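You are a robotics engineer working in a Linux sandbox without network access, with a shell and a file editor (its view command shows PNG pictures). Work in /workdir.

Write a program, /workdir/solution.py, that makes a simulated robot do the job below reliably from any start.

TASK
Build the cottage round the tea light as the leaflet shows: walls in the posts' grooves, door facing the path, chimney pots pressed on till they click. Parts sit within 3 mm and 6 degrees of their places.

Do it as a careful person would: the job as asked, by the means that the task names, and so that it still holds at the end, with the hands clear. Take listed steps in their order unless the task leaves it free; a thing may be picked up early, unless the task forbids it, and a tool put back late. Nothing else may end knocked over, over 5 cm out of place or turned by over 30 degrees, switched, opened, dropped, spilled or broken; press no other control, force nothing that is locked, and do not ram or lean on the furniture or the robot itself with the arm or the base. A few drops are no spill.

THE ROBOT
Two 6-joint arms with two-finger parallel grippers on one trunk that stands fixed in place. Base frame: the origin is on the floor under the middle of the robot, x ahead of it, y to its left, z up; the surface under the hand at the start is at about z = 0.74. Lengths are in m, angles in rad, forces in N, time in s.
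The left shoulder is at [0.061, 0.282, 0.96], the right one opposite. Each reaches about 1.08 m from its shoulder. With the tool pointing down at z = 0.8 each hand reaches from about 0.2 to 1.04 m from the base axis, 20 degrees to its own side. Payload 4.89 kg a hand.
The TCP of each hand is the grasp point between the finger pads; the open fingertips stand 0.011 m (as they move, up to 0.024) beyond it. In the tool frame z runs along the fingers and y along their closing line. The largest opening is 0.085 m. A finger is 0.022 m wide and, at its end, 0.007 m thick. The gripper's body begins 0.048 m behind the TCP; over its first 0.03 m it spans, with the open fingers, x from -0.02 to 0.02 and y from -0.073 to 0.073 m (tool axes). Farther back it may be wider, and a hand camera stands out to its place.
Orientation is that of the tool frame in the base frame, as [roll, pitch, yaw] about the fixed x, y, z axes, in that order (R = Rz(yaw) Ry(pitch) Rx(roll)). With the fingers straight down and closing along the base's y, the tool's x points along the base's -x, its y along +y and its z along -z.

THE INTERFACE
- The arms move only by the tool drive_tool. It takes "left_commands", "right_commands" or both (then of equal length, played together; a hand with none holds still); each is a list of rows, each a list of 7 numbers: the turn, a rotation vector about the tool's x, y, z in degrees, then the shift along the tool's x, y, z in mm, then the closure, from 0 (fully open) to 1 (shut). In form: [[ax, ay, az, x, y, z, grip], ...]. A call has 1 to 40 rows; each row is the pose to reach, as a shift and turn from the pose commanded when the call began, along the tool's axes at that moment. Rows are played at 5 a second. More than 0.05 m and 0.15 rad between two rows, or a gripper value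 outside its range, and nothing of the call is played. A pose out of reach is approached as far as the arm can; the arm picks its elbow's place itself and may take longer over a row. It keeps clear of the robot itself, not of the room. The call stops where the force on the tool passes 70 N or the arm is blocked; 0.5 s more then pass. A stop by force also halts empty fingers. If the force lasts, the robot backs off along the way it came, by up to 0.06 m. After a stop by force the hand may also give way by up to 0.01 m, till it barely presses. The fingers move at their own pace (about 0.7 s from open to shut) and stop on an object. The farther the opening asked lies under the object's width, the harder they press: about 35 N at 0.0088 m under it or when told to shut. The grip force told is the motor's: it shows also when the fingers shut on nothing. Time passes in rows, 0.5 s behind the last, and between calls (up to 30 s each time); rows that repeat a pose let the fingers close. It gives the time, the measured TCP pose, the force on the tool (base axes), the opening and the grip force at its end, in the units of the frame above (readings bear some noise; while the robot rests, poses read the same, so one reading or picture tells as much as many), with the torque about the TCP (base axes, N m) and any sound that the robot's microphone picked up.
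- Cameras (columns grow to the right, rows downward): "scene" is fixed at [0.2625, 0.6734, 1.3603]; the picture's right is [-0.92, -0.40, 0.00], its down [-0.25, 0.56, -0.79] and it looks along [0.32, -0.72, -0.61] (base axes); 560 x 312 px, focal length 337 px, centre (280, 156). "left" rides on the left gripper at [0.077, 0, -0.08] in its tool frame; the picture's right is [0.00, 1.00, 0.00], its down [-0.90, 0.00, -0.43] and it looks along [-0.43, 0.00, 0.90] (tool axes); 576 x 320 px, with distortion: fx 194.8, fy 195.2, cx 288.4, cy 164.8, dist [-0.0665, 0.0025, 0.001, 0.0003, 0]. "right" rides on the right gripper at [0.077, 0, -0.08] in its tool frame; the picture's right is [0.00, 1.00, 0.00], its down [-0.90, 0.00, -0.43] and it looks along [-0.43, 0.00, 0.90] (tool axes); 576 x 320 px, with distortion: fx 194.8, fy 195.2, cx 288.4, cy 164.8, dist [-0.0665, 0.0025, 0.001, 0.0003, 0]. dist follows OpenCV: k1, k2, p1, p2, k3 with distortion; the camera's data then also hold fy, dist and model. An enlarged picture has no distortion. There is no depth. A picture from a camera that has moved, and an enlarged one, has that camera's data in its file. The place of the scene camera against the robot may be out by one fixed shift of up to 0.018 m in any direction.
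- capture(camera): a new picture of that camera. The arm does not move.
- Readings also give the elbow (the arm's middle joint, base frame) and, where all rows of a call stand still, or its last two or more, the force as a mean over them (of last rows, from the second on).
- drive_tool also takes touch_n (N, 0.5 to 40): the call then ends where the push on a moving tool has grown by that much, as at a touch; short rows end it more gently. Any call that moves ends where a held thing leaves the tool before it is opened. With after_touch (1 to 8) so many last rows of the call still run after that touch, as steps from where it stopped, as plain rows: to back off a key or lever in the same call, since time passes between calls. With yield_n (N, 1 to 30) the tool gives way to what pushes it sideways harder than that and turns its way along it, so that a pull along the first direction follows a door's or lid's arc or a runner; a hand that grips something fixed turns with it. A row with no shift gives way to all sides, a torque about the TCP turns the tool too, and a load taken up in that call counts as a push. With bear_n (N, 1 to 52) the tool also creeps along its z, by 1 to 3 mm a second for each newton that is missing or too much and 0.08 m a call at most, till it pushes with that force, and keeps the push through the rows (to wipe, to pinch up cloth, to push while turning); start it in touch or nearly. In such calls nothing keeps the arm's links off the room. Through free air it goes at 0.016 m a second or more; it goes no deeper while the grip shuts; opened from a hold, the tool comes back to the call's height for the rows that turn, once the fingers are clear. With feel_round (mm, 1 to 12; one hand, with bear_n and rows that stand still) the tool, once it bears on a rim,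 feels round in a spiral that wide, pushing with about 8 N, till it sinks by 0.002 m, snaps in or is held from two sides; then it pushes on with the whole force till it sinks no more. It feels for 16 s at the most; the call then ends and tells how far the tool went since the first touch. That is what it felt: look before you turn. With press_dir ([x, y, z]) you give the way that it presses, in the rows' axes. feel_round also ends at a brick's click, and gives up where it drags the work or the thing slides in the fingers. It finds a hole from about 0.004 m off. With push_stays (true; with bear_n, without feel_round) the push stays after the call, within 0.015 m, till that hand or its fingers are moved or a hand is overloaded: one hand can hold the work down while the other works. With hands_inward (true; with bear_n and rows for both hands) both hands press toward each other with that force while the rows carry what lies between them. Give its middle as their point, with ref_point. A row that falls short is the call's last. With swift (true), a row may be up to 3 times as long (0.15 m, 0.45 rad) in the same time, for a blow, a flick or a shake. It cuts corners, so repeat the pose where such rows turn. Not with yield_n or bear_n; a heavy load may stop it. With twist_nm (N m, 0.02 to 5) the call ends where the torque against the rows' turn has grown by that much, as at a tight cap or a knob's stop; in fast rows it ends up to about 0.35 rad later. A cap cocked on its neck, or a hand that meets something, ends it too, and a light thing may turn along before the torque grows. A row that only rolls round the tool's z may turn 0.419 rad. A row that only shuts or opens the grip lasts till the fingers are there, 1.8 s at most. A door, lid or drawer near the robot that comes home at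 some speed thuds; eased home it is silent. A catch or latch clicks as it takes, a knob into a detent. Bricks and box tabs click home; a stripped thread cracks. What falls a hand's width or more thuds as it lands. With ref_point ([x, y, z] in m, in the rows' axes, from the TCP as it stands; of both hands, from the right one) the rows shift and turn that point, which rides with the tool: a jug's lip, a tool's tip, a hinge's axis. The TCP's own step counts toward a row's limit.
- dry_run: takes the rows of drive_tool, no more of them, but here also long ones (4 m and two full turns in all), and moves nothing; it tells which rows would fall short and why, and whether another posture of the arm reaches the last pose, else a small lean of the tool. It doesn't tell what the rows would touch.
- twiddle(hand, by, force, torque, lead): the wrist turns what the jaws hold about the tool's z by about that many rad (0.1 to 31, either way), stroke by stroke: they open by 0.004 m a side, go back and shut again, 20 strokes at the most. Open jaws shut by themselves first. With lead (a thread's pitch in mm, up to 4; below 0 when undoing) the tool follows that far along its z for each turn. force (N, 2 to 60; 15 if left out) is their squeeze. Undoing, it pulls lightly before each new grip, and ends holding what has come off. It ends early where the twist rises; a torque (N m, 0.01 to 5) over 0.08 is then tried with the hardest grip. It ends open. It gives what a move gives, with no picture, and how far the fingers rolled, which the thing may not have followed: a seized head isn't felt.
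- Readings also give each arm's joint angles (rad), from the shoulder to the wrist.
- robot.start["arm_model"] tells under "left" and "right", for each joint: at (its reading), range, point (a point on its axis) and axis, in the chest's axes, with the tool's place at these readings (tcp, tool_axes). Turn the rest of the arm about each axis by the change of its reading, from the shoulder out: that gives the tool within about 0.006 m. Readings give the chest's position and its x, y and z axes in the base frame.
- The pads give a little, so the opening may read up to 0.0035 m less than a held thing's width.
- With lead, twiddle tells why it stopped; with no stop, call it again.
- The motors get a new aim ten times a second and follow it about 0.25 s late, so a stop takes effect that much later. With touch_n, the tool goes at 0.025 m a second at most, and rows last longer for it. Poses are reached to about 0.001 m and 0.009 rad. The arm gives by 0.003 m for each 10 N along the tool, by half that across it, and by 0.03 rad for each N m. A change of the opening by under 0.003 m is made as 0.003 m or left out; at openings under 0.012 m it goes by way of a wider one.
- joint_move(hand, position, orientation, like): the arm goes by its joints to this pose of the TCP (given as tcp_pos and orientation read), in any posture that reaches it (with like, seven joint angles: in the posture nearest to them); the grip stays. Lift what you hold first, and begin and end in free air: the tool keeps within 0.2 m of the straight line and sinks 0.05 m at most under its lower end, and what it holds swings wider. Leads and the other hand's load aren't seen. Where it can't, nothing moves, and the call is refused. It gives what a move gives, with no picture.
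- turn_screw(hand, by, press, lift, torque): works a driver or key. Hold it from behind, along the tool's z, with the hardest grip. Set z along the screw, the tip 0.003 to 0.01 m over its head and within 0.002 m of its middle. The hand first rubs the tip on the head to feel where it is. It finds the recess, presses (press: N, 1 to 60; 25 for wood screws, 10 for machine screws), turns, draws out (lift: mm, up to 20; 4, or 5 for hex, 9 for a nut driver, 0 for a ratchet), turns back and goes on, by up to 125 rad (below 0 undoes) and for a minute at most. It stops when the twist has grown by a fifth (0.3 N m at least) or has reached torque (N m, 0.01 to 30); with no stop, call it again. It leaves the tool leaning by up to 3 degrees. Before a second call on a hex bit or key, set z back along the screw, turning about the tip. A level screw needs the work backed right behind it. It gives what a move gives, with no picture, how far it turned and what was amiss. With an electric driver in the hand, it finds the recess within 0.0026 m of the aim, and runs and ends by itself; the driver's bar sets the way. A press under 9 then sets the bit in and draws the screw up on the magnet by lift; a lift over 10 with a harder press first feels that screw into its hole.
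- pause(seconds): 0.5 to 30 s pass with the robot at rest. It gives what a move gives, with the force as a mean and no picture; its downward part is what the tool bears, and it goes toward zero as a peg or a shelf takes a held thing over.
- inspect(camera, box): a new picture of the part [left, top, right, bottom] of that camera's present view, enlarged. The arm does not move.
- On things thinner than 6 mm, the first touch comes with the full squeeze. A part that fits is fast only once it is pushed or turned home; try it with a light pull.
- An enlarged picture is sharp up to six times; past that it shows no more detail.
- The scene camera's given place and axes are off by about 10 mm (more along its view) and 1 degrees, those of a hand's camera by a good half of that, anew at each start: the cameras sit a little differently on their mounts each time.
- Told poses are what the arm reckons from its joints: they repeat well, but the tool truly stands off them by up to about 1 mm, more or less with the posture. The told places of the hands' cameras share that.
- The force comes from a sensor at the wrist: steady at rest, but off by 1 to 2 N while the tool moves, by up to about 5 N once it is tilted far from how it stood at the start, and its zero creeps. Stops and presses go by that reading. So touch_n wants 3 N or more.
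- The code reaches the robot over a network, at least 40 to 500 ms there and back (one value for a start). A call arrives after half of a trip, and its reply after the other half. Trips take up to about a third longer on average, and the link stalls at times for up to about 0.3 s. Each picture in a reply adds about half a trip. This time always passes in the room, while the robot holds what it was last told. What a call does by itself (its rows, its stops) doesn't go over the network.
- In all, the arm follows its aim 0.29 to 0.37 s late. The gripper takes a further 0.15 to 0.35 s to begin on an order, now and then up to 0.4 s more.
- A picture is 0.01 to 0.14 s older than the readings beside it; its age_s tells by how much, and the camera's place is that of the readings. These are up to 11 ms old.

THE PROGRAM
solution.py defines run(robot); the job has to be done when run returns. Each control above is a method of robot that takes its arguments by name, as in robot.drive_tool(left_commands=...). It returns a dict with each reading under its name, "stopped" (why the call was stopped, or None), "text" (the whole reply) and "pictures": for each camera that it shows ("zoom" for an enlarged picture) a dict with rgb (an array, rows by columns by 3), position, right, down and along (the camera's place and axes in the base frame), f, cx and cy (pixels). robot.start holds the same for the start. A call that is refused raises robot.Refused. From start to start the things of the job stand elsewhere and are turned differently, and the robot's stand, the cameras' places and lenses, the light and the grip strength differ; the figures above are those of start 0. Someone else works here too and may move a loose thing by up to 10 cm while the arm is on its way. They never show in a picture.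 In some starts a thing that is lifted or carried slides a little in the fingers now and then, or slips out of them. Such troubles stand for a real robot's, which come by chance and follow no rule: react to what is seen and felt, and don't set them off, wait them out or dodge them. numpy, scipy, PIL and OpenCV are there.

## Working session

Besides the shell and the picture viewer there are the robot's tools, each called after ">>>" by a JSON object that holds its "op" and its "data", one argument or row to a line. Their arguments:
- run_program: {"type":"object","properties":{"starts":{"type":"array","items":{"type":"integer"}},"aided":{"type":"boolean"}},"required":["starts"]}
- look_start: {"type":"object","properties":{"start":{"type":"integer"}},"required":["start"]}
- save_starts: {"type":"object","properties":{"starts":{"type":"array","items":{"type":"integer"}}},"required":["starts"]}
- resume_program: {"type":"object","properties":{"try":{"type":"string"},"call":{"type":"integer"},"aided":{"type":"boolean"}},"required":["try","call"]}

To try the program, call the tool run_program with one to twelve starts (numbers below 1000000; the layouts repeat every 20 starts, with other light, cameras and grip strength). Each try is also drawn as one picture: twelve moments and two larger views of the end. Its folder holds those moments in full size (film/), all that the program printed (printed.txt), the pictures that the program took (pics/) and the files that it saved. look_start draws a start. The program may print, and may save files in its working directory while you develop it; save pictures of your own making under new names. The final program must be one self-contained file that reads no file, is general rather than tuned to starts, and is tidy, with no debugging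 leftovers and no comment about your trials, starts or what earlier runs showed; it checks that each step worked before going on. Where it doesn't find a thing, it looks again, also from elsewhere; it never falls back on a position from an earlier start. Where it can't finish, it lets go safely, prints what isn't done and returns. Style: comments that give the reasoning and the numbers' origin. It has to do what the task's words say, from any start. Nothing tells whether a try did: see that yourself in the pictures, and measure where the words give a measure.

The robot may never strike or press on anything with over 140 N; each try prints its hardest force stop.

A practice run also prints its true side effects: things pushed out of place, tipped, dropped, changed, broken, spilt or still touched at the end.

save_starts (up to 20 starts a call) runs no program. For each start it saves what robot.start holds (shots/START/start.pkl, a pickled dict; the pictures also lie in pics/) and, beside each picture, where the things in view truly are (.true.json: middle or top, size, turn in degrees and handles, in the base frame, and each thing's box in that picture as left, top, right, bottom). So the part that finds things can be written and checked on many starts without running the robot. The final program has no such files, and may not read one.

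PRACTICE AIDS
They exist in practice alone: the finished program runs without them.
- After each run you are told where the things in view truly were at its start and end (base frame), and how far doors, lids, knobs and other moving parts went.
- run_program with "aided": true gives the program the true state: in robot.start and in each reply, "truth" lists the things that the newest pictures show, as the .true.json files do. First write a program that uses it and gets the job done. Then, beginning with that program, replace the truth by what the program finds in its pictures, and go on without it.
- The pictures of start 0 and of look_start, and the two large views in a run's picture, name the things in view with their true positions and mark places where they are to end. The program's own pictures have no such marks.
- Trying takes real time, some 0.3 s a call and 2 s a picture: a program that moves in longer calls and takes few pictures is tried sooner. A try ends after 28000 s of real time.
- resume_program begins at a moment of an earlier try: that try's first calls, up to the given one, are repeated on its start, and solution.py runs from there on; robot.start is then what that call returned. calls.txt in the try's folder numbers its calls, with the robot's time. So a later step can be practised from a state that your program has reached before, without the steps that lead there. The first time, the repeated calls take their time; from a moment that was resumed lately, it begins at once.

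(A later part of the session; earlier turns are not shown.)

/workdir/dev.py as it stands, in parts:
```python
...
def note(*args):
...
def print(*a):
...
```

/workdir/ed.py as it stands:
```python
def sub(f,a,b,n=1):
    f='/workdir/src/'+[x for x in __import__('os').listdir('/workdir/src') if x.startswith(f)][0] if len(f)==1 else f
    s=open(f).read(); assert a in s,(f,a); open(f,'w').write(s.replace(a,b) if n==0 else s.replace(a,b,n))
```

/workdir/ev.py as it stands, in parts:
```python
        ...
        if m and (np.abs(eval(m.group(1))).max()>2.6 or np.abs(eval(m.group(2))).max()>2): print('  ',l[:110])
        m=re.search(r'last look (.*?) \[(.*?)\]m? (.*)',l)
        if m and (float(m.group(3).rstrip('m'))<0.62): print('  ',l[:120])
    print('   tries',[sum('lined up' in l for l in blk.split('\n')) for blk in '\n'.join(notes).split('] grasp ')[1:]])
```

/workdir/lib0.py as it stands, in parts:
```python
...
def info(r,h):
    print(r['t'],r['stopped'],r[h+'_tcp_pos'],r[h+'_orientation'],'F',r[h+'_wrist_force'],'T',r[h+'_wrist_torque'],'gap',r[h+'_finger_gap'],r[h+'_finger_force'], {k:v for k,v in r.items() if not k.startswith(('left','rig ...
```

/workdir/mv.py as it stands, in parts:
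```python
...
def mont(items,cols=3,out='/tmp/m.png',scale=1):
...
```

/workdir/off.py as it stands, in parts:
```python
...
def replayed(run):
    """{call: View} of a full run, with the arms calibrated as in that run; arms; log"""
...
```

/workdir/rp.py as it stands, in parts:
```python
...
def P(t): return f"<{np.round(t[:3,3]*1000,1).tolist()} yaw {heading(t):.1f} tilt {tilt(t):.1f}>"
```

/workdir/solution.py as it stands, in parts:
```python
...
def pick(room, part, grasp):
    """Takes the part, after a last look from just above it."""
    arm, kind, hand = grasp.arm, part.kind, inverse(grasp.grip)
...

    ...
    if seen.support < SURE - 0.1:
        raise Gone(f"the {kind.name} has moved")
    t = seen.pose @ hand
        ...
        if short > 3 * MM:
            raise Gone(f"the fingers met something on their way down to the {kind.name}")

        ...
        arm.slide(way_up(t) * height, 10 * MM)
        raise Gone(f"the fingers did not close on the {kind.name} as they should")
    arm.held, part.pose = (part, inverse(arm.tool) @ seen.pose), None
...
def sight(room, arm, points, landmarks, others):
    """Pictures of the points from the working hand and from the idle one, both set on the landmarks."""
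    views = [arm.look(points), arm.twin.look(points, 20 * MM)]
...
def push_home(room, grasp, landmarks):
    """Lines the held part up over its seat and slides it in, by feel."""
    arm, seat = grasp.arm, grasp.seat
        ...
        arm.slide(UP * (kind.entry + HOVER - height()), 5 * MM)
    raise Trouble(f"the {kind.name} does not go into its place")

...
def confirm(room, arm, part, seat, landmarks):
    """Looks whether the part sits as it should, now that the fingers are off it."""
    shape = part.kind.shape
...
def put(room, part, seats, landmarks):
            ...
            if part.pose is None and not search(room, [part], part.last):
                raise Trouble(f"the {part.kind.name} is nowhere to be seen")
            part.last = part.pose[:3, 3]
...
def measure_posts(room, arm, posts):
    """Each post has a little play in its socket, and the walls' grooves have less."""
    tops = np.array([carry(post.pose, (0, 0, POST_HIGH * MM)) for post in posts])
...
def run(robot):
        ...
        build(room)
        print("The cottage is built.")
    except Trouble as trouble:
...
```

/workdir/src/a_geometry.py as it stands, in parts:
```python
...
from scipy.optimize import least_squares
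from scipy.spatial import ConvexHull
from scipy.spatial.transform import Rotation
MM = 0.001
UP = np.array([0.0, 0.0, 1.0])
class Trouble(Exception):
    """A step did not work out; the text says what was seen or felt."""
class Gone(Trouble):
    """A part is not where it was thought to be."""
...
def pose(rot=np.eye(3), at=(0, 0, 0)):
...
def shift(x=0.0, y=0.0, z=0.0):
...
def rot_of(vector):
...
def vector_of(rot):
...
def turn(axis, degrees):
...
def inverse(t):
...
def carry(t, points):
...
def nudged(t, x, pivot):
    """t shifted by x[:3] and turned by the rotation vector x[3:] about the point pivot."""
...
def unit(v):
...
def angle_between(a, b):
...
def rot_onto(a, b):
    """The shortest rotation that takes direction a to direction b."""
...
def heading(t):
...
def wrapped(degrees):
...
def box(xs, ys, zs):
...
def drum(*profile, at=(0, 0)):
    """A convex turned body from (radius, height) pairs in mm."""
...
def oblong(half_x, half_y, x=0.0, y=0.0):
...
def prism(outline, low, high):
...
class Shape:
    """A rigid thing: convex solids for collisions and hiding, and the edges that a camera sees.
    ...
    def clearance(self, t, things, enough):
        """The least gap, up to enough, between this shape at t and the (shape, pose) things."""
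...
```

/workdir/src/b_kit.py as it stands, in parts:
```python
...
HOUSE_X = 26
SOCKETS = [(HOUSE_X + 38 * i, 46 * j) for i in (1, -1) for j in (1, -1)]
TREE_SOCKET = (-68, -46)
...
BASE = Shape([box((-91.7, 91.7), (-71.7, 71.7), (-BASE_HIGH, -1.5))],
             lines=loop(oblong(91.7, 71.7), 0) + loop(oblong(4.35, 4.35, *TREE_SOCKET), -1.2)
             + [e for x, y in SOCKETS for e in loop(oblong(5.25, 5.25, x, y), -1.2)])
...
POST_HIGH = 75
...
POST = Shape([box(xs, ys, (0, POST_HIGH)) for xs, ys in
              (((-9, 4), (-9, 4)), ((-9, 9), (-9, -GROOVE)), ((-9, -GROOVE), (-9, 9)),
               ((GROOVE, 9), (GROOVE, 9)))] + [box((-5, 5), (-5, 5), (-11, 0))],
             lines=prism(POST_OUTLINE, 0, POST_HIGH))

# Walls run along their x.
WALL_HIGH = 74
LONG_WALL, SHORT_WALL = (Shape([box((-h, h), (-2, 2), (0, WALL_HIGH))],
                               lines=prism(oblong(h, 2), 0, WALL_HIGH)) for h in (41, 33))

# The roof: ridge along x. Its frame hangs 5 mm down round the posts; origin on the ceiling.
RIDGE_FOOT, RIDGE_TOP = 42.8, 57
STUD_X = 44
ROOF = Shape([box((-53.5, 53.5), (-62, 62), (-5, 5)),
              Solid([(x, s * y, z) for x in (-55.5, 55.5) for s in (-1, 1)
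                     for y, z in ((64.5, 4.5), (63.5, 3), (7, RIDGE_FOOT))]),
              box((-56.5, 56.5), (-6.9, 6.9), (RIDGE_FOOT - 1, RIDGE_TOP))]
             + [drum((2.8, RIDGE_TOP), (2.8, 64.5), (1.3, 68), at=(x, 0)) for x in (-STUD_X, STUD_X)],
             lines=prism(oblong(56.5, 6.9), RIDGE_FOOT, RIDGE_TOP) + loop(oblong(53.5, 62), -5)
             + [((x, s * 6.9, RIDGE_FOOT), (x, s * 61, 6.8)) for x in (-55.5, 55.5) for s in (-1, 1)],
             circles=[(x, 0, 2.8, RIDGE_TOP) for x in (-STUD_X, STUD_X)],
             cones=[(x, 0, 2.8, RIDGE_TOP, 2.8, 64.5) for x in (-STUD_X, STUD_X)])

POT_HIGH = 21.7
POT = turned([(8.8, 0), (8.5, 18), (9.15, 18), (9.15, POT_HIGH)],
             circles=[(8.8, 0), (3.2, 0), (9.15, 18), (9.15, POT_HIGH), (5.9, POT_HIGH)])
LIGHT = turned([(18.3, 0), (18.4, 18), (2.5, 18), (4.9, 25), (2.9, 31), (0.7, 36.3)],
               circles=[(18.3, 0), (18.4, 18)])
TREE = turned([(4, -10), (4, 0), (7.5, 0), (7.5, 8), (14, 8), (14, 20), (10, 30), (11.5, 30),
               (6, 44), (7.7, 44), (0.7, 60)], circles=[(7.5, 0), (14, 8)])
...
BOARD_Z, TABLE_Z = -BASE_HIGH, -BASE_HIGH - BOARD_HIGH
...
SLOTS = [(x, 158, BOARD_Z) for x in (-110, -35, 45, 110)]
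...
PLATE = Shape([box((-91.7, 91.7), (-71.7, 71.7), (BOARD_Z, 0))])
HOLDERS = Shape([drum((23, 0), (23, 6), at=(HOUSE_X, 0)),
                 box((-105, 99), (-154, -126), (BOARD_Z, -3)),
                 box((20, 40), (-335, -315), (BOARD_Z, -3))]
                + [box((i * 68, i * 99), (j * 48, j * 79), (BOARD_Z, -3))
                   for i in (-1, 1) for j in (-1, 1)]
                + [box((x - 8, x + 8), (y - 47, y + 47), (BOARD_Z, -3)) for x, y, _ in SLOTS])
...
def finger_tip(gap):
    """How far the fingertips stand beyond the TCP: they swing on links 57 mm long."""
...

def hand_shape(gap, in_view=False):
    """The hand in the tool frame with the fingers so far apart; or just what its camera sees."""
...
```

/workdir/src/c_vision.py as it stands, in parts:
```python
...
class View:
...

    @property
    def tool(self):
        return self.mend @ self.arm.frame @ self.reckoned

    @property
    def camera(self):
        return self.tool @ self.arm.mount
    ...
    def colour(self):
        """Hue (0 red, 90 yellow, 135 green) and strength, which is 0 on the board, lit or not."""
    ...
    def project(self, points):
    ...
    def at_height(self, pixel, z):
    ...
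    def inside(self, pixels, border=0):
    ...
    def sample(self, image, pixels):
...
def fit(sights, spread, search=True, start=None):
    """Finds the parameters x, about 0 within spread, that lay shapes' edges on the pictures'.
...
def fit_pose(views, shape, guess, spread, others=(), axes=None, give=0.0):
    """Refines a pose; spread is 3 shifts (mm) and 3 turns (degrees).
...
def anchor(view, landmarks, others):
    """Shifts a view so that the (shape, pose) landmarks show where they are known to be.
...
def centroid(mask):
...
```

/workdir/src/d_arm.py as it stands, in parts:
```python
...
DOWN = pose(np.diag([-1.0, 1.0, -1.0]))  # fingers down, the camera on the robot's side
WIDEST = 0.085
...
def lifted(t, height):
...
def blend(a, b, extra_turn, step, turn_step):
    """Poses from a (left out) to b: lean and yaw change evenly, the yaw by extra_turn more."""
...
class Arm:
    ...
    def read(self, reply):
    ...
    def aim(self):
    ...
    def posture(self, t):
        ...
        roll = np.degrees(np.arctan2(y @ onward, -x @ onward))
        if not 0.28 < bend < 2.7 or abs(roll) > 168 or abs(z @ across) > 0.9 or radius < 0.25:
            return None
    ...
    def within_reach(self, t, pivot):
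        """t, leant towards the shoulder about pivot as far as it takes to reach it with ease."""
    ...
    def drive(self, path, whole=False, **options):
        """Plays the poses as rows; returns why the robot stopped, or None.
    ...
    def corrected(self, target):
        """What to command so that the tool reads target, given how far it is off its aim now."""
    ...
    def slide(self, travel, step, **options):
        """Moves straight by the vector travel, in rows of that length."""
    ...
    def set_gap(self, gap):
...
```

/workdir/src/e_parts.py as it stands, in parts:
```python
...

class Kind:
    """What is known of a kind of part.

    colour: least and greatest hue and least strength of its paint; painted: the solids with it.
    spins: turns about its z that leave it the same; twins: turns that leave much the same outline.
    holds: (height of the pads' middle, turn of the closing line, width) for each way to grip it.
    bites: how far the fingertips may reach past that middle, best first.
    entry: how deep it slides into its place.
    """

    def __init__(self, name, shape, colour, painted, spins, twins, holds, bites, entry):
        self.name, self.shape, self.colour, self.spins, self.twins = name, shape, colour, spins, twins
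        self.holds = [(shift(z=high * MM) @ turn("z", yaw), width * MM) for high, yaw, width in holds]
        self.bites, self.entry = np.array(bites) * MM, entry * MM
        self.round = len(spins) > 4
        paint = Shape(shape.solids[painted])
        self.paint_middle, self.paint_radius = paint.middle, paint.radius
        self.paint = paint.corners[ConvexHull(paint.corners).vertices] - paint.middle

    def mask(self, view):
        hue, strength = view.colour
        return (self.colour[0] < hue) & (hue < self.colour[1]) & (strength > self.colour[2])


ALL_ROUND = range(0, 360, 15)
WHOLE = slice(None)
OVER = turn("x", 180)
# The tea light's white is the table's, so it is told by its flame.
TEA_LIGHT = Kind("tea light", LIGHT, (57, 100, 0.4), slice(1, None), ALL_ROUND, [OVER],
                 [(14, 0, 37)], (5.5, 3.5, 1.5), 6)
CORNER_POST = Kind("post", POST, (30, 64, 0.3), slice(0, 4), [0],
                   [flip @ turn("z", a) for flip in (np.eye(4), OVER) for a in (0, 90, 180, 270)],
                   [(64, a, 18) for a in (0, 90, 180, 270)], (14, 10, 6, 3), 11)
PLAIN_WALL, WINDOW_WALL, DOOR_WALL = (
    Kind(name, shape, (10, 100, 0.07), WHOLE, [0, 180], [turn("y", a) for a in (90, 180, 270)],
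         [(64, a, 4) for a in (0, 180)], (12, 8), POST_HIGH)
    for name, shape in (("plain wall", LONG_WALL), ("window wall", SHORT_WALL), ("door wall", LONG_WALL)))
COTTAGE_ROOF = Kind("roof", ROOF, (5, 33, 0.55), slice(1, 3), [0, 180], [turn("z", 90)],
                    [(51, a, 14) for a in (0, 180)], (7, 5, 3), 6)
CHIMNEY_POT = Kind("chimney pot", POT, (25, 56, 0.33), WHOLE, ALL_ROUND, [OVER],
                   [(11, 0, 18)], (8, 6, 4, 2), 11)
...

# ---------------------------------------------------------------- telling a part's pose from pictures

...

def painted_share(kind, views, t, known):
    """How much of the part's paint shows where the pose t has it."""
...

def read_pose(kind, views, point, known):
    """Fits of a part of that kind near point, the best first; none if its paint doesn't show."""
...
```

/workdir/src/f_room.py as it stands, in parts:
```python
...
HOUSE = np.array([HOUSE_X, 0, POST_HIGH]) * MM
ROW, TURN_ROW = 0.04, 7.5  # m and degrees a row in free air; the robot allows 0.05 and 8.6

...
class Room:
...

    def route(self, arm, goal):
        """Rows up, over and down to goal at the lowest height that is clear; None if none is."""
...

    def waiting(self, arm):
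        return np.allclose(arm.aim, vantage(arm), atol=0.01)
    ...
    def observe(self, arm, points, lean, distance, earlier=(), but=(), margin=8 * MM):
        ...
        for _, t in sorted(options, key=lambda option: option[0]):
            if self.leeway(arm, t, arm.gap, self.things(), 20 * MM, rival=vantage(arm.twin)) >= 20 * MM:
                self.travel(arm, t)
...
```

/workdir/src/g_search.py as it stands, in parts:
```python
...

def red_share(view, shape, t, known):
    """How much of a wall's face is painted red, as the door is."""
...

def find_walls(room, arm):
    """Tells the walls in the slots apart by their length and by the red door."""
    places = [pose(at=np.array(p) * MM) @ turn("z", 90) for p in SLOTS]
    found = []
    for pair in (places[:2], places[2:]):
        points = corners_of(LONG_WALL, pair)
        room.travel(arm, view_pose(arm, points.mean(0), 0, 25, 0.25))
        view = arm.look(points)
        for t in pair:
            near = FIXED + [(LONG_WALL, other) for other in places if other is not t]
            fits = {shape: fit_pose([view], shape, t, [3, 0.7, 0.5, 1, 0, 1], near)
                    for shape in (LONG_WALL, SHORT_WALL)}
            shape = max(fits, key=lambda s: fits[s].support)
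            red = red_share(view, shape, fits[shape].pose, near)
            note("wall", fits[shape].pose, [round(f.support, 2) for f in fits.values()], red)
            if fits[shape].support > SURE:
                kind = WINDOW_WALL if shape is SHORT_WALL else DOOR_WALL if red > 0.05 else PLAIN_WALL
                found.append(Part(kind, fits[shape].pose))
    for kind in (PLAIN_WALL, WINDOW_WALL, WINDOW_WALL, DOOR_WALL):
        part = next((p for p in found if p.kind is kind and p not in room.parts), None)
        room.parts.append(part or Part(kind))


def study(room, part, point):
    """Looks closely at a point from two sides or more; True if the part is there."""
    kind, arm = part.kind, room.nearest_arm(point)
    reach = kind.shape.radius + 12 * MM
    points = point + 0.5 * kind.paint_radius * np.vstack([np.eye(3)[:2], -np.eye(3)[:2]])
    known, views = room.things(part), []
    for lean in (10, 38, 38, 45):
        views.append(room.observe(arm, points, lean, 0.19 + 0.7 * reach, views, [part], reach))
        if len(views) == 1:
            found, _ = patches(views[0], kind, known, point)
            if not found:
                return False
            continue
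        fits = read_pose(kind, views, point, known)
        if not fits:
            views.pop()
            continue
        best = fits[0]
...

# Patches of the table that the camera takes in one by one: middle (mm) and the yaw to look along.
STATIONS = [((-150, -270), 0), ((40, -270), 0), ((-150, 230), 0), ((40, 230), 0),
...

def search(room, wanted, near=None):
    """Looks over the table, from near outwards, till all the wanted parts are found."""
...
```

View /tmp/m.png

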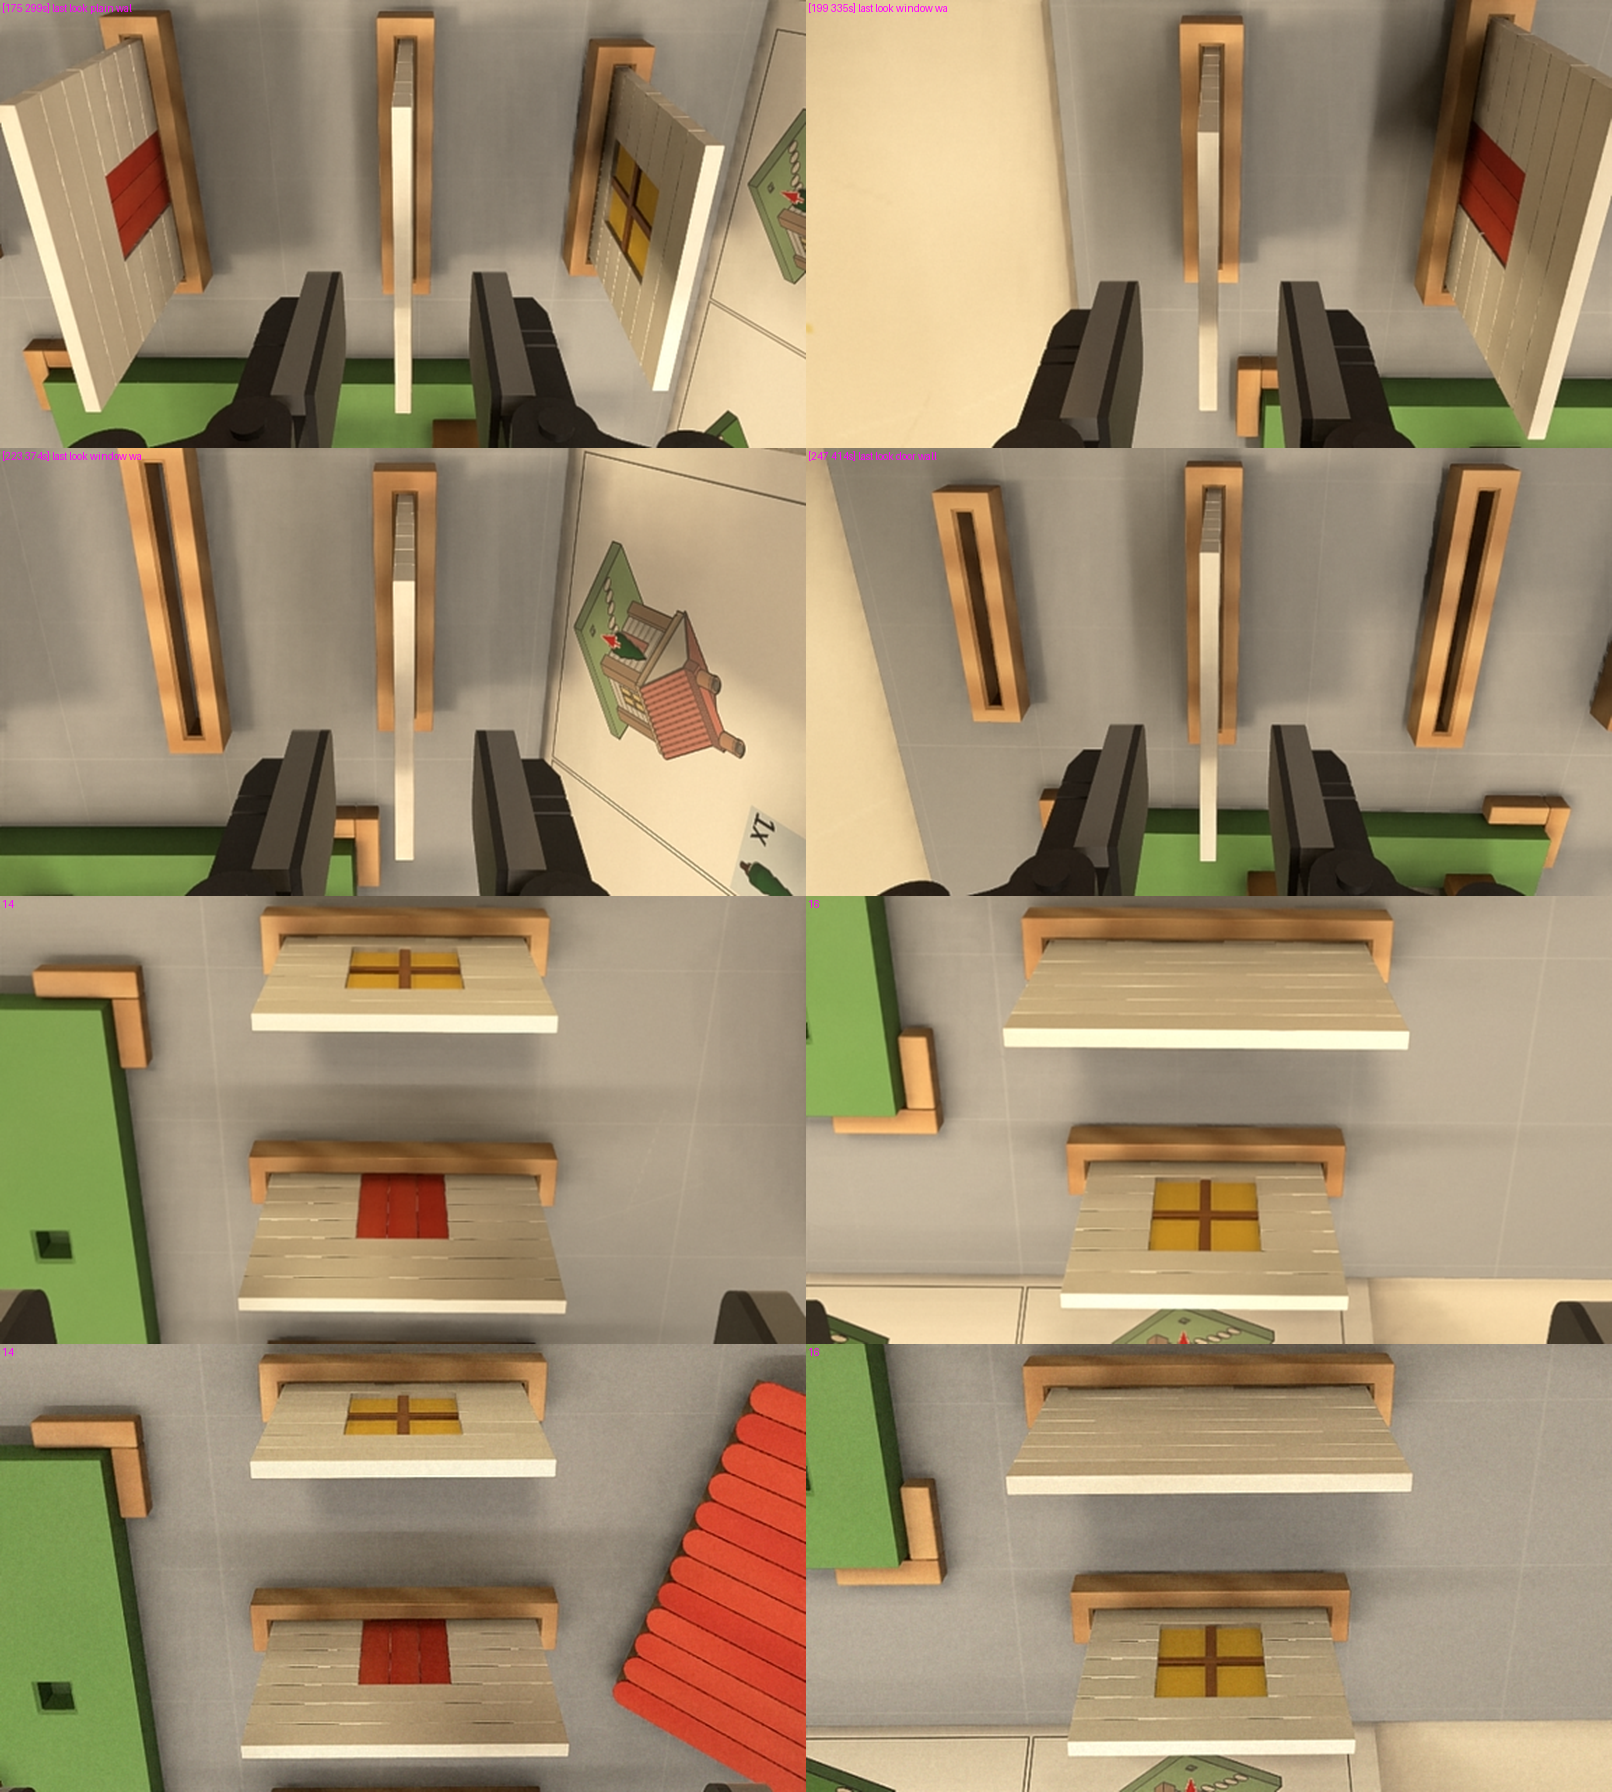

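```bash
cd /workdir && cat > t9.py <<'E'
from off import *
ims=[]
def rect(v,t,side):
    xs,zs=np.meshgrid(np.arange(-45,45,0.2),np.arange(80,-5,-0.2))
    p=carry(t,np.stack([xs,np.full_like(xs,2*side),zs],-1)*MM)
    im=v.sample(v.rgb,v.project(p)).astype(np.uint8).copy()
    for z in range(0,80,10): im[int((80-z)*5),:25]=(0,0,255)
    for x in range(-40,41,10): im[:15,int((x+45)*5)]=(0,0,255)
    return im
for run,i,k,sh in (('12_6',16,3,SHORT_WALL),('12_6',14,1,LONG_WALL),('11_5',16,3,SHORT_WALL),('12_6',175,1,LONG_WALL),('12_6',175,3,SHORT_WALL),('12_6',16,2,LONG_WALL)):
    views,arms,log=replayed(run); v=views[i]
    t=fit_pose([v],sh,pose(at=np.array(SLOTS[k])*MM)@turn('z',90),[2,0.7,0.3,1,0,1],FIXED).pose
    ims.append((run,rect(v,t,np.sign(carry(inverse(t),v.camera[:3,3])[1]))))
mont(ims,3)
E
python3 t9.py
```

```text
(no output)
```

View /tmp/m.png

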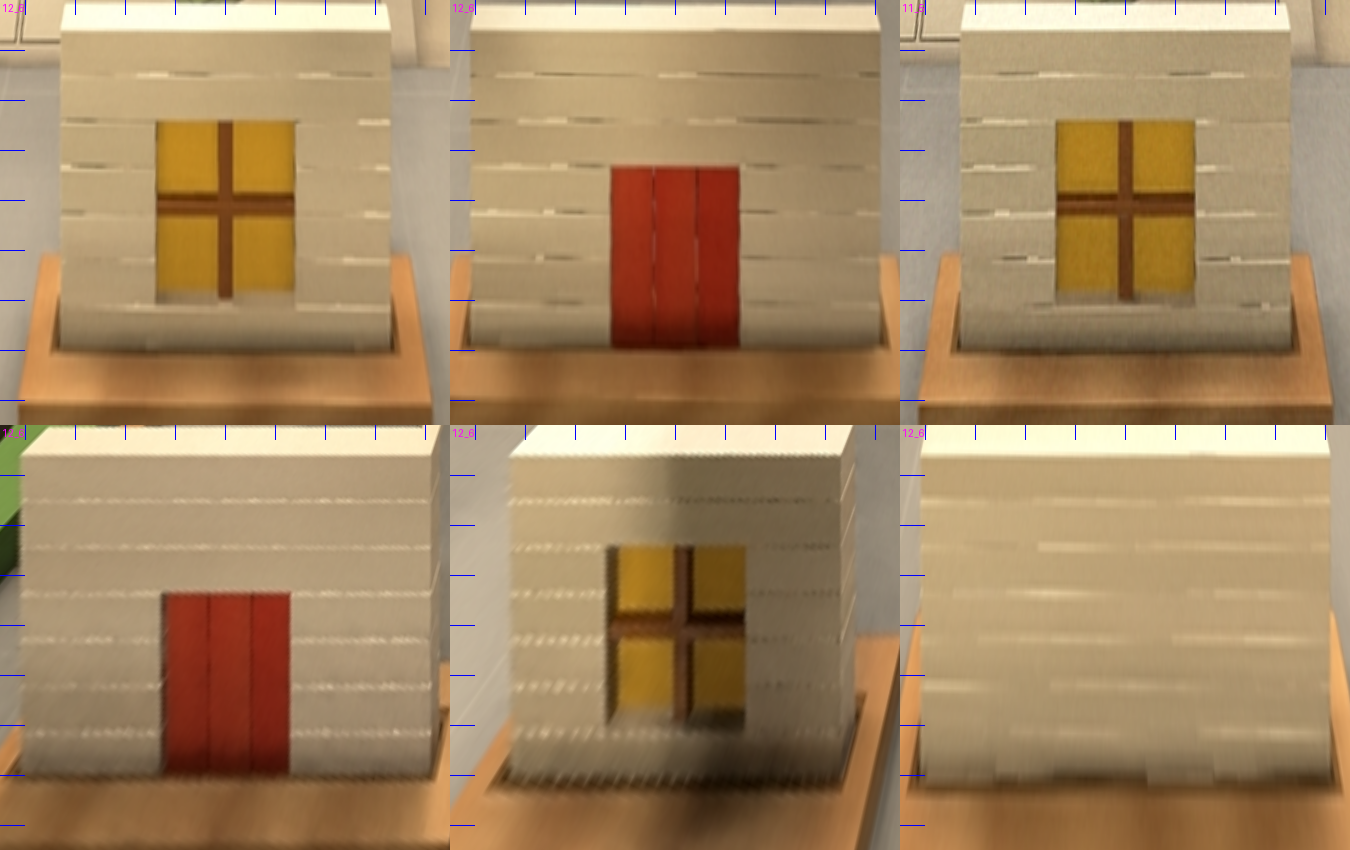

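```bash
cd /workdir && cp -r src /tmp/src_12 && python3 - <<'E'
from ed import sub
import re
# ---- geometry / kit
sub('a','from scipy.spatial import ConvexHull','from scipy.sparse.csgraph import dijkstra\nfrom scipy.spatial import ConvexHull')
s=open('src/b_kit.py').read()
a=s.index('# Walls run along their x.'); b=s.index('# The roof: ridge')
s=s[:a]+'''WALL_HIGH = 74


def wall_shape(half, panel=None):
    """A wall runs along its x. panel is the (half width, foot, top) of its door or window."""
    lines = prism(oblong(half, 2), 0, WALL_HIGH)
    if panel:
        x, low, high = panel
        corners = [(-x, low), (-x, high), (x, high), (x, low)]
        sides = list(zip(corners, corners[1:] + corners[:1]))[:4 if low else 3]
        lines += [((a[0], y, a[1]), (b[0], y, b[1])) for a, b in sides for y in (-2, 2)]
    return Shape([box((-half, half), (-2, 2), (0, WALL_HIGH))], lines=lines)


PLAIN, WINDOW, DOOR = wall_shape(41), wall_shape(33, (14, 18.5, 55.5)), wall_shape(41, (13, 0, 46.4))

'''+s[b:]
open('src/b_kit.py','w').write(s)

# ---- kinds
s=open('src/e_parts.py').read()
a=s.index('class Kind:'); b=s.index('# ---------------------------------------------------------------- telling')
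s=s[:a]+'''class Kind:
    """What is known of a kind of part.

    colour: least and greatest hue and least strength of its paint; painted: the solids with it.
    spins: turns about its z that leave it the same; twins: turns that leave much the same outline.
    ups: its directions that can point up when it rests on level ground.
    holds: the ways to grip it. entry: how deep it slides into its place (mm).
    """

    def __init__(self, name, shape, colour, painted, spins, twins, ups, holds, entry):
        self.name, self.shape, self.colour, self.spins, self.twins = name, shape, colour, spins, twins
        self.ups, self.holds, self.entry = np.array(ups, float), holds, entry * MM
        self.round = len(spins) > 4
        paint = Shape(shape.solids[painted])
        self.paint_middle, self.paint_radius = paint.middle, paint.radius
        self.paint = paint.corners[ConvexHull(paint.corners).vertices] - paint.middle

    def mask(self, view):
        hue, strength = view.colour
        return (self.colour[0] < hue) & (hue < self.colour[1]) & (strength > self.colour[2])


# Pitches of the hand about the closing line. At 14, 27 and 45 degrees a vertical push runs
# evenly over the motors' 1 mm steps.
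PITCHES = [0, 180] + [s * a for a in (14, 26.5, 37, 45, 53, 63.5, 76, 90, 116.5, 135) for s in (1, -1)]


def grips(high, yaws, width, bites):
    """Holds round a point on the part's axis, as (tool's pose in the part's frame, width, fee).

    bites tell how far the fingertips reach past that point; the deepest is the best.
    """
    return [(shift(z=high * MM) @ turn("z", yaw) @ turn("y", pitch) @ DOWN
             @ shift(z=bite * MM - finger_tip(width * MM)), width * MM, 0.2 * (bites[0] - bite))
            for yaw, pitch, bite in itertools.product(yaws, PITCHES, bites)]


def edge_grips(high, across, width):
    """Holds for a wall that has fallen: from either face, with the pads on two opposite edges.

    On flat ground the pads' lowest corner can reach just past the middle of its thickness.
    """
    holds = []
    for face, yaw, pitch, depth in itertools.product((90, -90), (0, 180), PITCHES, (6, 0.6)):
        if abs(pitch) < 70:
            hand = turn("y", pitch) @ DOWN
            corner = lowest_point(hand, width * MM)
            holds.append((shift(z=high * MM) @ turn("x", face) @ turn("z", yaw + across)
                          @ pose(at=-corner - UP * depth * MM) @ hand, width * MM, 3.5 - 0.3 * depth))
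    return holds


def wall_kind(name, shape, length):
    holds = (grips(64, (0, 180), 4, (12, 8)) + edge_grips(67, 90, length)
             + edge_grips(WALL_HIGH / 2, 90, length) + edge_grips(WALL_HIGH / 2, 0, WALL_HIGH))
    return Kind(name, shape, (10, 100, 0.07), WHOLE, [0, 180], [turn("y", a) for a in (90, 180, 270)],
                [(0, 1, 0), (0, -1, 0), UP], holds, POST_HIGH)


ALL_ROUND, SQUARE = range(0, 360, 15), range(0, 360, 90)
WHOLE = slice(None)
OVER = turn("x", 180)
# The tea light's white is the table's, so it is told by its flame.
TEA_LIGHT = Kind("tea light", LIGHT, (57, 100, 0.4), slice(1, None), ALL_ROUND, [OVER], [UP, (1, 0, 0)],
                 grips(14, [0], 37, (5.5, 3.5, 1.5, -0.5, -2.5)), 6)
CORNER_POST = Kind("post", POST, (30, 64, 0.3), slice(0, 4), [0],
                   [flip @ turn("z", a) for flip in (np.eye(4), OVER) for a in SQUARE],
                   [(1, 0, 0), (0, 1, 0), (-1, 0, 0), (0, -1, 0), UP],
                   grips(63, SQUARE, 18, (14, 10, 6, 3, 0)) + grips(40, SQUARE, 18, (7, 3, 0)), 11)
WALLS = PLAIN_WALL, WINDOW_WALL, DOOR_WALL = (
    wall_kind("plain wall", PLAIN, 82), wall_kind("window wall", WINDOW, 66), wall_kind("door wall", DOOR, 82))
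COTTAGE_ROOF = Kind("roof", ROOF, (5, 33, 0.55), slice(1, 3), [0, 180], [turn("z", 90)], [UP],
                    grips(51, (0, 180), 14, (7, 5, 3, 0)), 6)
CHIMNEY_POT = Kind("chimney pot", POT, (25, 56, 0.33), WHOLE, ALL_ROUND, [OVER], [UP, (1, 0, 0), -UP],
                   grips(11, [0], 18, (8, 6, 4, 2, 0)), 11)
FIR_TREE = Kind("fir tree", TREE, (125, 170, 0.4), slice(2, None), ALL_ROUND, [OVER], [UP],
                grips(15, [0], 28, (9, 6, 3, 0)), 10)


class Part:
    """One part of the kit. Its pose is None while it is lost or in a hand."""

    def __init__(self, kind, t=None):
        self.kind, self.pose = kind, t
        self.last = None  # the point where it was last known to be
        self.seated = False


'''+s[b:]
a=s.index('def painted_share'); b=s.index('def read_pose')
s=s[:a]+s[b:]
a=s.index('def read_pose')
s=s[:a]+'''def levelled(kind, t):
    """A round part that leans or lies, turned about its axis so that its x rises most steeply."""
    if kind.round and 2 < tilt(t) < 178:
        return t @ turn("z", np.degrees(np.arctan2(t[2, 1], t[2, 0])))
    return t


def on_ground(kind, t):
    """The nearest pose in which the part rests on level ground."""
    t = levelled(kind, t)
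    up = max(kind.ups @ t[:3, :3].T, key=lambda direction: direction[2])
    t = nudged(t, np.r_[0, 0, 0, vector_of(rot_onto(up, UP))], carry(t, kind.shape.middle))
    return lifted(t, ground(carry(t, kind.shape.middle)) - carry(t, kind.shape.corners)[:, 2].min())


def level_axes(t, shape):
    return pose(at=carry(t, shape.middle))


def read_pose(kind, views, point, known):
    """Fits of a part of that kind near point, the best first; none if its paint doesn't show."""
    masks, hiddens = [], []
    for view in views:
        found, hidden = patches(view, kind, known, point)
        if not found:
            return []
        masks.append(min(found, key=lambda m: np.linalg.norm(centroid(m) - view.project(point))))
        hiddens.append(hidden)
    middle = meeting_point(views, [centroid(m) for m in masks])
    about_paint = pose(at=kind.paint_middle)
    slack = 1.0 + 0.03 * kind.paint_radius / MM

    def polished(t):
        return fit_pose(views, kind.shape, t, [0.7, 0.7, 0.7, 2, 2, 0 if kind.round else 2], known, give=0.4)

    def refined(t):
        return polished(fit_pose(views, kind.shape, t, [slack] * 3 + [8, 8, 0 if kind.round else 8], known,
                                 axes=t @ about_paint).pose)

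    def grounded(t):
        """Resting on the ground leaves three unknowns of six, so the search can be a wider one."""
        t = on_ground(kind, t)
        return polished(fit_pose(views, kind.shape, t, [2 * slack, 2 * slack, 0.3, 0, 0, 8], known,
                                 axes=level_axes(t, kind.shape)).pose)

    guesses = outline_poses(kind, views, masks, hiddens, middle)
    fits = [way(t) for t in guesses for way in (refined, grounded)]
    best = max(fits, key=merit).pose
    fits += [refined(best @ about_paint @ twin @ inverse(about_paint)) for twin in kind.twins]
    return sorted(fits + [refined(best), grounded(best)], key=merit, reverse=True)


def settled(kind, views, result, known):
    """The fit made to rest exactly on the ground, if that suits the pictures as well."""
    t = on_ground(kind, result.pose)
    other = fit_pose(views, kind.shape, t, [1, 1, 0.5, 0, 0, 2], known, level_axes(t, kind.shape), give=0.4)
    return other if other.support > result.support - 0.06 else result
'''
open('src/e_parts.py','w').write(s)
sub('b','''def hand_shape(gap, in_view=False):''','''def lowest_point(t, gap):
    """The lowest point of the pads with the tool at t, taken midway between the two."""
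    outline = hand_shape(gap).solids[1].corners * (1, 0, 1)
    points = carry(t, outline)
    return points[points[:, 2] < points[:, 2].min() + 0.01 * MM].mean(0)


def hand_shape(gap, in_view=False):''')
sub('d','if not 0.28 < bend < 2.7','if not 0.22 < bend < 2.7')

# ---- room
s=open('src/f_room.py').read()
a=s.index('    def route('); b=s.index('    def waiting(')
s=s[:a]+'''    def in_open(self, arm, t, margin, rival=None):
        """Whether the hand at t has that margin all round. An empty one also keeps high up."""
        if not arm.held and carry(t, hand_shape(arm.gap, True).corners)[:, 2].min() < HEADROOM:
            return False
        return self.leeway(arm, t, arm.gap, self.things(), margin, arm.load, rival) >= margin

    def route(self, arm, goal, margin):
        """The rows of the shortest way to goal that keeps the margin; None if there is none.

        Both ends may lie in tight places, which are left and entered straight from above or from
        the shoulder's side. In between the way leads over stops in the open. A leg is checked
        only once it lies on the shortest way.
        """
        things, stops, needs = self.things(), [arm.aim, goal], {}
        if not arm.posture(goal):
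            return None

        def clear(t, needed):
            return self.leeway(arm, t, arm.gap, things, needed, arm.load) >= needed

        for end, t in enumerate(stops[:2]):
            tight = np.clip(self.leeway(arm, t, arm.gap, things, margin, arm.load) - 1 * MM, -0.02, 5 * MM)
            back = unit(((arm.frame @ arm.shoulder)[:3, 3] - t[:3, 3]) * (1, 1, 0))
            for height in (0.015, 0.03, 0.05, 0.075, 0.1, 0.135, 0.18, 0.24):
                up = lifted(t, height)
                rungs = [up, pose(at=back * height) @ up]
                if not arm.posture(up):
                    rungs.append(arm.within_reach(up, up[:3, 3]))
                for rung in rungs:
                    if rung is not None and self.in_open(arm, rung, margin):
                        needs[end, len(stops)] = needs[len(stops), end] = tight
                        stops.append(rung)
        stops.append(vantage(arm))
        opens = [i for i, t in enumerate(stops) if self.in_open(arm, t, margin)]
        needs.update({leg: margin for leg in itertools.permutations(opens, 2) if leg not in needs})

        lengths = np.zeros((len(stops), len(stops)))
        for i, j in needs:
            step = inverse(stops[i]) @ stops[j]
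            lengths[i, j] = (0.03 + np.linalg.norm(step[:3, 3])
                             + 0.08 * np.arccos(np.clip((np.trace(step) - 2) / 2, -1, 1)))

        @functools.cache
        def rows(i, j):
            a, b = stops[i], stops[j]
            for extra_turn in (0, 360 * np.sign(wrapped(heading(a @ DOWN) - heading(b @ DOWN)))):
                if all(clear(t, needs[i, j]) for t in blend(a, b, extra_turn, 0.012, 5)):
                    # The arm follows a third of a second late, so a corner's row is repeated.
                    return blend(a, b, extra_turn, ROW, TURN_ROW) + [b]
            return None

        while True:
            before = dijkstra(lengths, indices=0, return_predecessors=True)[1]
            if before[1] < 0:
                return None
            way = [1]
            while way[0]:
                way.insert(0, before[way[0]])
            blocked = next((leg for leg in zip(way, way[1:]) if rows(*leg) is None), None)
            if blocked is None:
                return [t for leg in zip(way, way[1:]) for t in rows(*leg)]
            lengths[blocked] = 0

    def travel(self, arm, goal):
        """Takes the hand to goal, once the other one is out of the way."""
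        self.rest(arm.twin)
        self.go(arm, goal)

    def go(self, arm, goal):
        path = goal is not None and (self.route(arm, goal, 14 * MM) or self.route(arm, goal, 7 * MM))
        if not path:
            raise Trouble(f"no clear way for the {arm.side} hand")
        stopped = arm.drive(path)
        if stopped:
            raise Trouble(f"the {arm.side} hand was stopped: {stopped}")

'''+s[b:]
s=s.replace('''            if self.leeway(arm, t, arm.gap, self.things(), 20 * MM, rival=vantage(arm.twin)) >= 20 * MM:''','''            if self.in_open(arm, t, 20 * MM, vantage(arm.twin)):''')
s=s.replace('''ROW, TURN_ROW =''','''HEADROOM = 0.085  # over the tallest loose part, wherever it may have got to
ROW, TURN_ROW =''')
open('src/f_room.py','w').write(s)
sub('d','''    @property
    def force(self):''','''    @property
    def load(self):
        return self.held and (self.held[0].kind.shape, self.held[1])

    @property
    def force(self):''')

# ---- search
s=open('src/g_search.py').read()
a=s.index('def red_share'); b=s.index('# Patches of the table')
s=s[:a]+'''def find_walls(room, arm):
    """Tells the walls in the slots apart by their length and by the door's or window's outline."""
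    places = [pose(at=np.array(p) * MM) @ turn("z", 90) for p in SLOTS]
    found = []
    for pair in (places[:2], places[2:]):
        points = corners_of(PLAIN, pair)
        room.travel(arm, view_pose(arm, points.mean(0), 0, 32, 0.26))
        view = arm.look(points)
        for t in pair:
            near = FIXED + [(PLAIN, other) for other in places if other is not t]
            fits = {kind: fit_pose([view], kind.shape, t, [3, 0.7, 0.5, 1, 0, 1], near) for kind in WALLS}
            kind = max(WALLS, key=lambda k: merit(fits[k]))
            note("wall", kind.name, fits[kind].pose, [round(merit(f)) for f in fits.values()], fits[kind].support)
            if fits[kind].support > SURE:
                found.append(Part(kind, fits[kind].pose))
    for kind in (PLAIN_WALL, WINDOW_WALL, WINDOW_WALL, DOOR_WALL):
        part = next((p for p in found if p.kind is kind and p not in room.parts), None)
        room.parts.append(part or Part(kind))


def alike(kind, a, b):
    """Whether two poses of a part are turned much the same, as far as one can tell."""
    flips = [np.eye(4), OVER] if kind in (PLAIN_WALL, WINDOW_WALL) else [np.eye(4)]
    return any(np.linalg.norm(vector_of(inverse(a) @ b @ flip @ turn("z", spin))) < 0.3
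               for flip in flips for spin in kind.spins)


def study(room, arm, part, point):
    """Looks closely at a point from two sides or more; True if the part is there."""
    kind = part.kind
    reach = kind.shape.radius + 12 * MM
    points = point + 0.5 * kind.paint_radius * np.vstack([np.eye(3)[:2], -np.eye(3)[:2]])
    known, views = room.things(part), []
    for left, lean in reversed(list(enumerate((25, 45, 38, 38, 10)))):
        views.append(room.observe(arm, points, lean, 0.19 + 0.7 * reach, views, [part], reach))
        if len(views) == 1:
            found, _ = patches(views[0], kind, known, point)
            if not found:
                return False
            continue
        fits = read_pose(kind, views, point, known)
        if not fits:
            views.pop()
            continue
        best = fits[0]
        rivals = [f for f in fits if not alike(kind, f.pose, best.pose)]
        note("study", kind.name, best.pose, best.support, [round(merit(f)) for f in [best] + rivals[:1]])
        # The fewer views are left to take, the less is asked of the fit.
        if best.support > SURE + 0.04 * left and not (left and rivals and merit(rivals[0]) > 0.7 * merit(best)):
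            if part.last is not None:
                # A wall that looks the same either way up has toppled away from its foot.
                best = min((f for f in fits if f not in rivals and merit(f) > 0.8 * merit(best)),
                           key=lambda f: (np.linalg.norm(f.pose[:3, 3] - part.last) // 0.02, -merit(f)))
            part.pose = settled(kind, views, best, known).pose
            return True
        if best.support < 0.45 and len(views) > 2:
            break
    return False


'''+s[b:]
a=s.index('def search(')
s=s[:a]+'''def search(room, wanted):
    """Looks over the table till all the wanted parts are found, first where they were last."""
    stations = [(np.array([*xy, BOARD_Z]) * MM, yaw) for xy, yaw in STATIONS]
    near = wanted[0].last
    if near is not None:
        near = np.r_[near[:2], ground(near)]
        stations = ([(near, yaw) for yaw in (0, 75, -75)]
                    + sorted(stations, key=lambda s: np.linalg.norm(s[0] - near)))
    for middle, yaw in stations:
        nearest = room.nearest_arm(middle)
        t = view_pose(nearest, middle, yaw, 12, 0.38)
        if t is None or not room.in_open(nearest, t, 20 * MM, vantage(nearest.twin)):
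            continue
        room.travel(nearest, t)
        view = nearest.look(middle, 0.165)
        for part in wanted:
            kind = part.kind
            for patch in patches(view, kind, room.things(), middle)[0][:4] if part.pose is None else ():
                point = view.at_height(centroid(patch), BOARD_Z * MM + min(kind.paint_middle[2], 0.025))
                whole = view.inside(np.argwhere(patch)[:, ::-1], 2).all() or kind.paint_radius > 0.04
                if whole and abs(point[1]) < 0.5 and point[0] < 0.2:
                    arm = room.nearest_arm(point)
                    try:
                        if study(room, arm, part, point):
                            break
                    except Trouble as trouble:
                        print(f"{trouble}; looking elsewhere")
        if all(part.pose is not None for part in wanted):
            return True
    return False
'''
open('src/g_search.py','w').write(s)
E
cat > src/h_grasp.py <<'E'


# ---------------------------------------------------------------- choosing a grasp

SNUG = 1.1 * MM  # least room for the fingertips over the ground and round the part
LET_GO = 10 * MM  # how much wider than the part the fingers open to leave it
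HOVER = 11 * MM  # how far over its place a part is held to be lined up
RETREAT = 45 * MM
# Free places on the board (mm) where a part can be put down to be gripped anew.
SPOTS = [(x, y) for y in (-240, 280, -320, 330) for x in (-60, 10, -105, 80)]


class Grasp:
    """Which arm takes a part how.

    grip is the part's pose in the tool frame; start and seat are the part's poses, turned about
    its axis to suit that grip; short is how far over the seat the fingers have to let go.
    """

    def __init__(self, arm, grip, width, opening, start, seat, short, cost):
        self.arm, self.grip, self.width, self.opening = arm, grip, width, opening
        self.start, self.seat, self.short, self.cost = start, seat, short, cost


def way_up(t):
    """The steepest direction in which open fingers at t slide off what is between them."""
    return unit(UP - t[:3, 1] * t[2, 1])


def approach_height(kind, start, t, opening):
    """How far over t the fingertips are well clear of the part's top."""
    return (carry(start, kind.shape.corners)[:, 2].max() + 12 * MM
            - carry(t, hand_shape(opening, True).corners)[:, 2].min())


def strain(arm, t):
    """How awkward the tool pose t is for the arm; None if it won't do at all."""
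    posture = t[2, 2] < -0.34 and abs(t[2, 1]) < 0.75 and arm.posture(t)  # 70 and 49 degrees
    if not posture:
        return None
    return (angle_between(t[:3, 2], -UP) / 25) ** 2 + 0.6 * (posture[1] / 120) ** 2 + 12 * abs(t[2, 1])


def crowding(room, arm, kind, at, t, gaps, height, things):
    """How tight it is for the hand at t, and on its way up, beside the part at at.

    An arm that has to stretch counts as tight too. None if it is too tight.
    """
    rival, least = vantage(arm.twin), 8 * MM
    loose = [thing for thing in things if thing[0] not in (PLATE, HOLDERS)]
    stops = [(t, gaps[0])] + [(pose(at=way_up(t) * h) @ t, gaps[1])
                              for h in np.linspace(0, height, 2 + int(height / 0.02))]
    for here, gap in stops:
        if (room.leeway(arm, here, gap, LOW, SNUG, rival=rival) < SNUG
                or hand_shape(max(gap, gaps[0] + 4 * MM)).clearance(here, [(kind.shape, at)], SNUG) < SNUG):
            return None
        least = room.leeway(arm, here, gap, loose, least, rival=rival, table=False)
        if least < 2 * MM:
            return None
    bend, roll, _ = arm.posture(stops[-1][0])
    if bend < 0.3 or abs(roll) > 162:
        return None
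    return 4 * (1 - least / (8 * MM)) ** 2 + 8 * max(0, 0.6 - bend)


def choose_grasp(room, kind, start, seats, things, tried=()):
    """The easiest way to take a part at start and put it on one of the seats, or None.

    Grasps like those that were tried in vain count as less easy.
    """
    starts = [levelled(kind, start) @ turn("z", spin) for spin in kind.spins]
    ends = [seat @ turn("z", spin) for seat in seats for spin in kind.spins]
    swings = 3 - np.einsum("aij,bij->ab", np.array(starts)[:, :3, :3], np.array(ends)[:, :3, :3])

    def strains(arm, hand, poses):
        return [(i, cost) for i, t in enumerate(poses) if (cost := strain(arm, t @ hand)) is not None]

    ways, options = [], []
    for arm, (hand, width, fee) in itertools.product(room.arms, kind.holds):
        fee += arm is not room.nearest_arm(start[:3, 3])
        places = strains(arm, hand, ends)
        for i, a in strains(arm, hand, starts) if places else ():
            a += sum(1.5 for old in tried if old.arm is arm and np.allclose(
                (old.start @ inverse(old.grip))[:3, :3], (starts[i] @ hand)[:3, :3], atol=0.3))
            options += [(fee + a + b + 0.2 * swings[i, j], len(ways), i, j) for j, b in places]
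        ways.append((arm, hand, width))

    @functools.cache
    def at_pick(way, i):
        arm, hand, width = ways[way]
        t, found = starts[i] @ hand, []
        for extra, fee in ((22 * MM, 0.0), (11 * MM, 1.0), (6 * MM, 2.5)):
            opening = min(width + extra, WIDEST)
            cost = crowding(room, arm, kind, starts[i], t, (width, opening),
                            approach_height(kind, starts[i], t, opening), things)
            if cost is not None:
                found.append((cost + fee + 0.1 * max(0, width - 0.07) / MM, opening))
                if cost < 1:
                    break
        return min(found, default=None)

    @functools.cache
    def at_place(way, j):
        arm, hand, width = ways[way]
        # Fingers on a wall's edges can't follow it between the posts; it slides the rest alone.
        for short in (0.0, 0.022, 0.028, 0.034) if kind in WALLS else (0.0,):
            end = lifted(ends[j], short)
            cost = crowding(room, arm, kind, end, end @ hand, (width, min(width + LET_GO, WIDEST)),
                            max(RETREAT, kind.entry + HOVER - short), things)
            if cost is not None and (cost < 1.5 or not short or short > 0.03):
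                return cost + 40 * short, short
        return None

    best = None
    for cost, way, i, j in sorted(options):
        if best and cost >= best.cost:
            break
        if at_pick(way, i) and at_place(way, j):
            (tight, opening), (tighter, short) = at_pick(way, i), at_place(way, j)
            if not best or cost + tight + tighter < best.cost:
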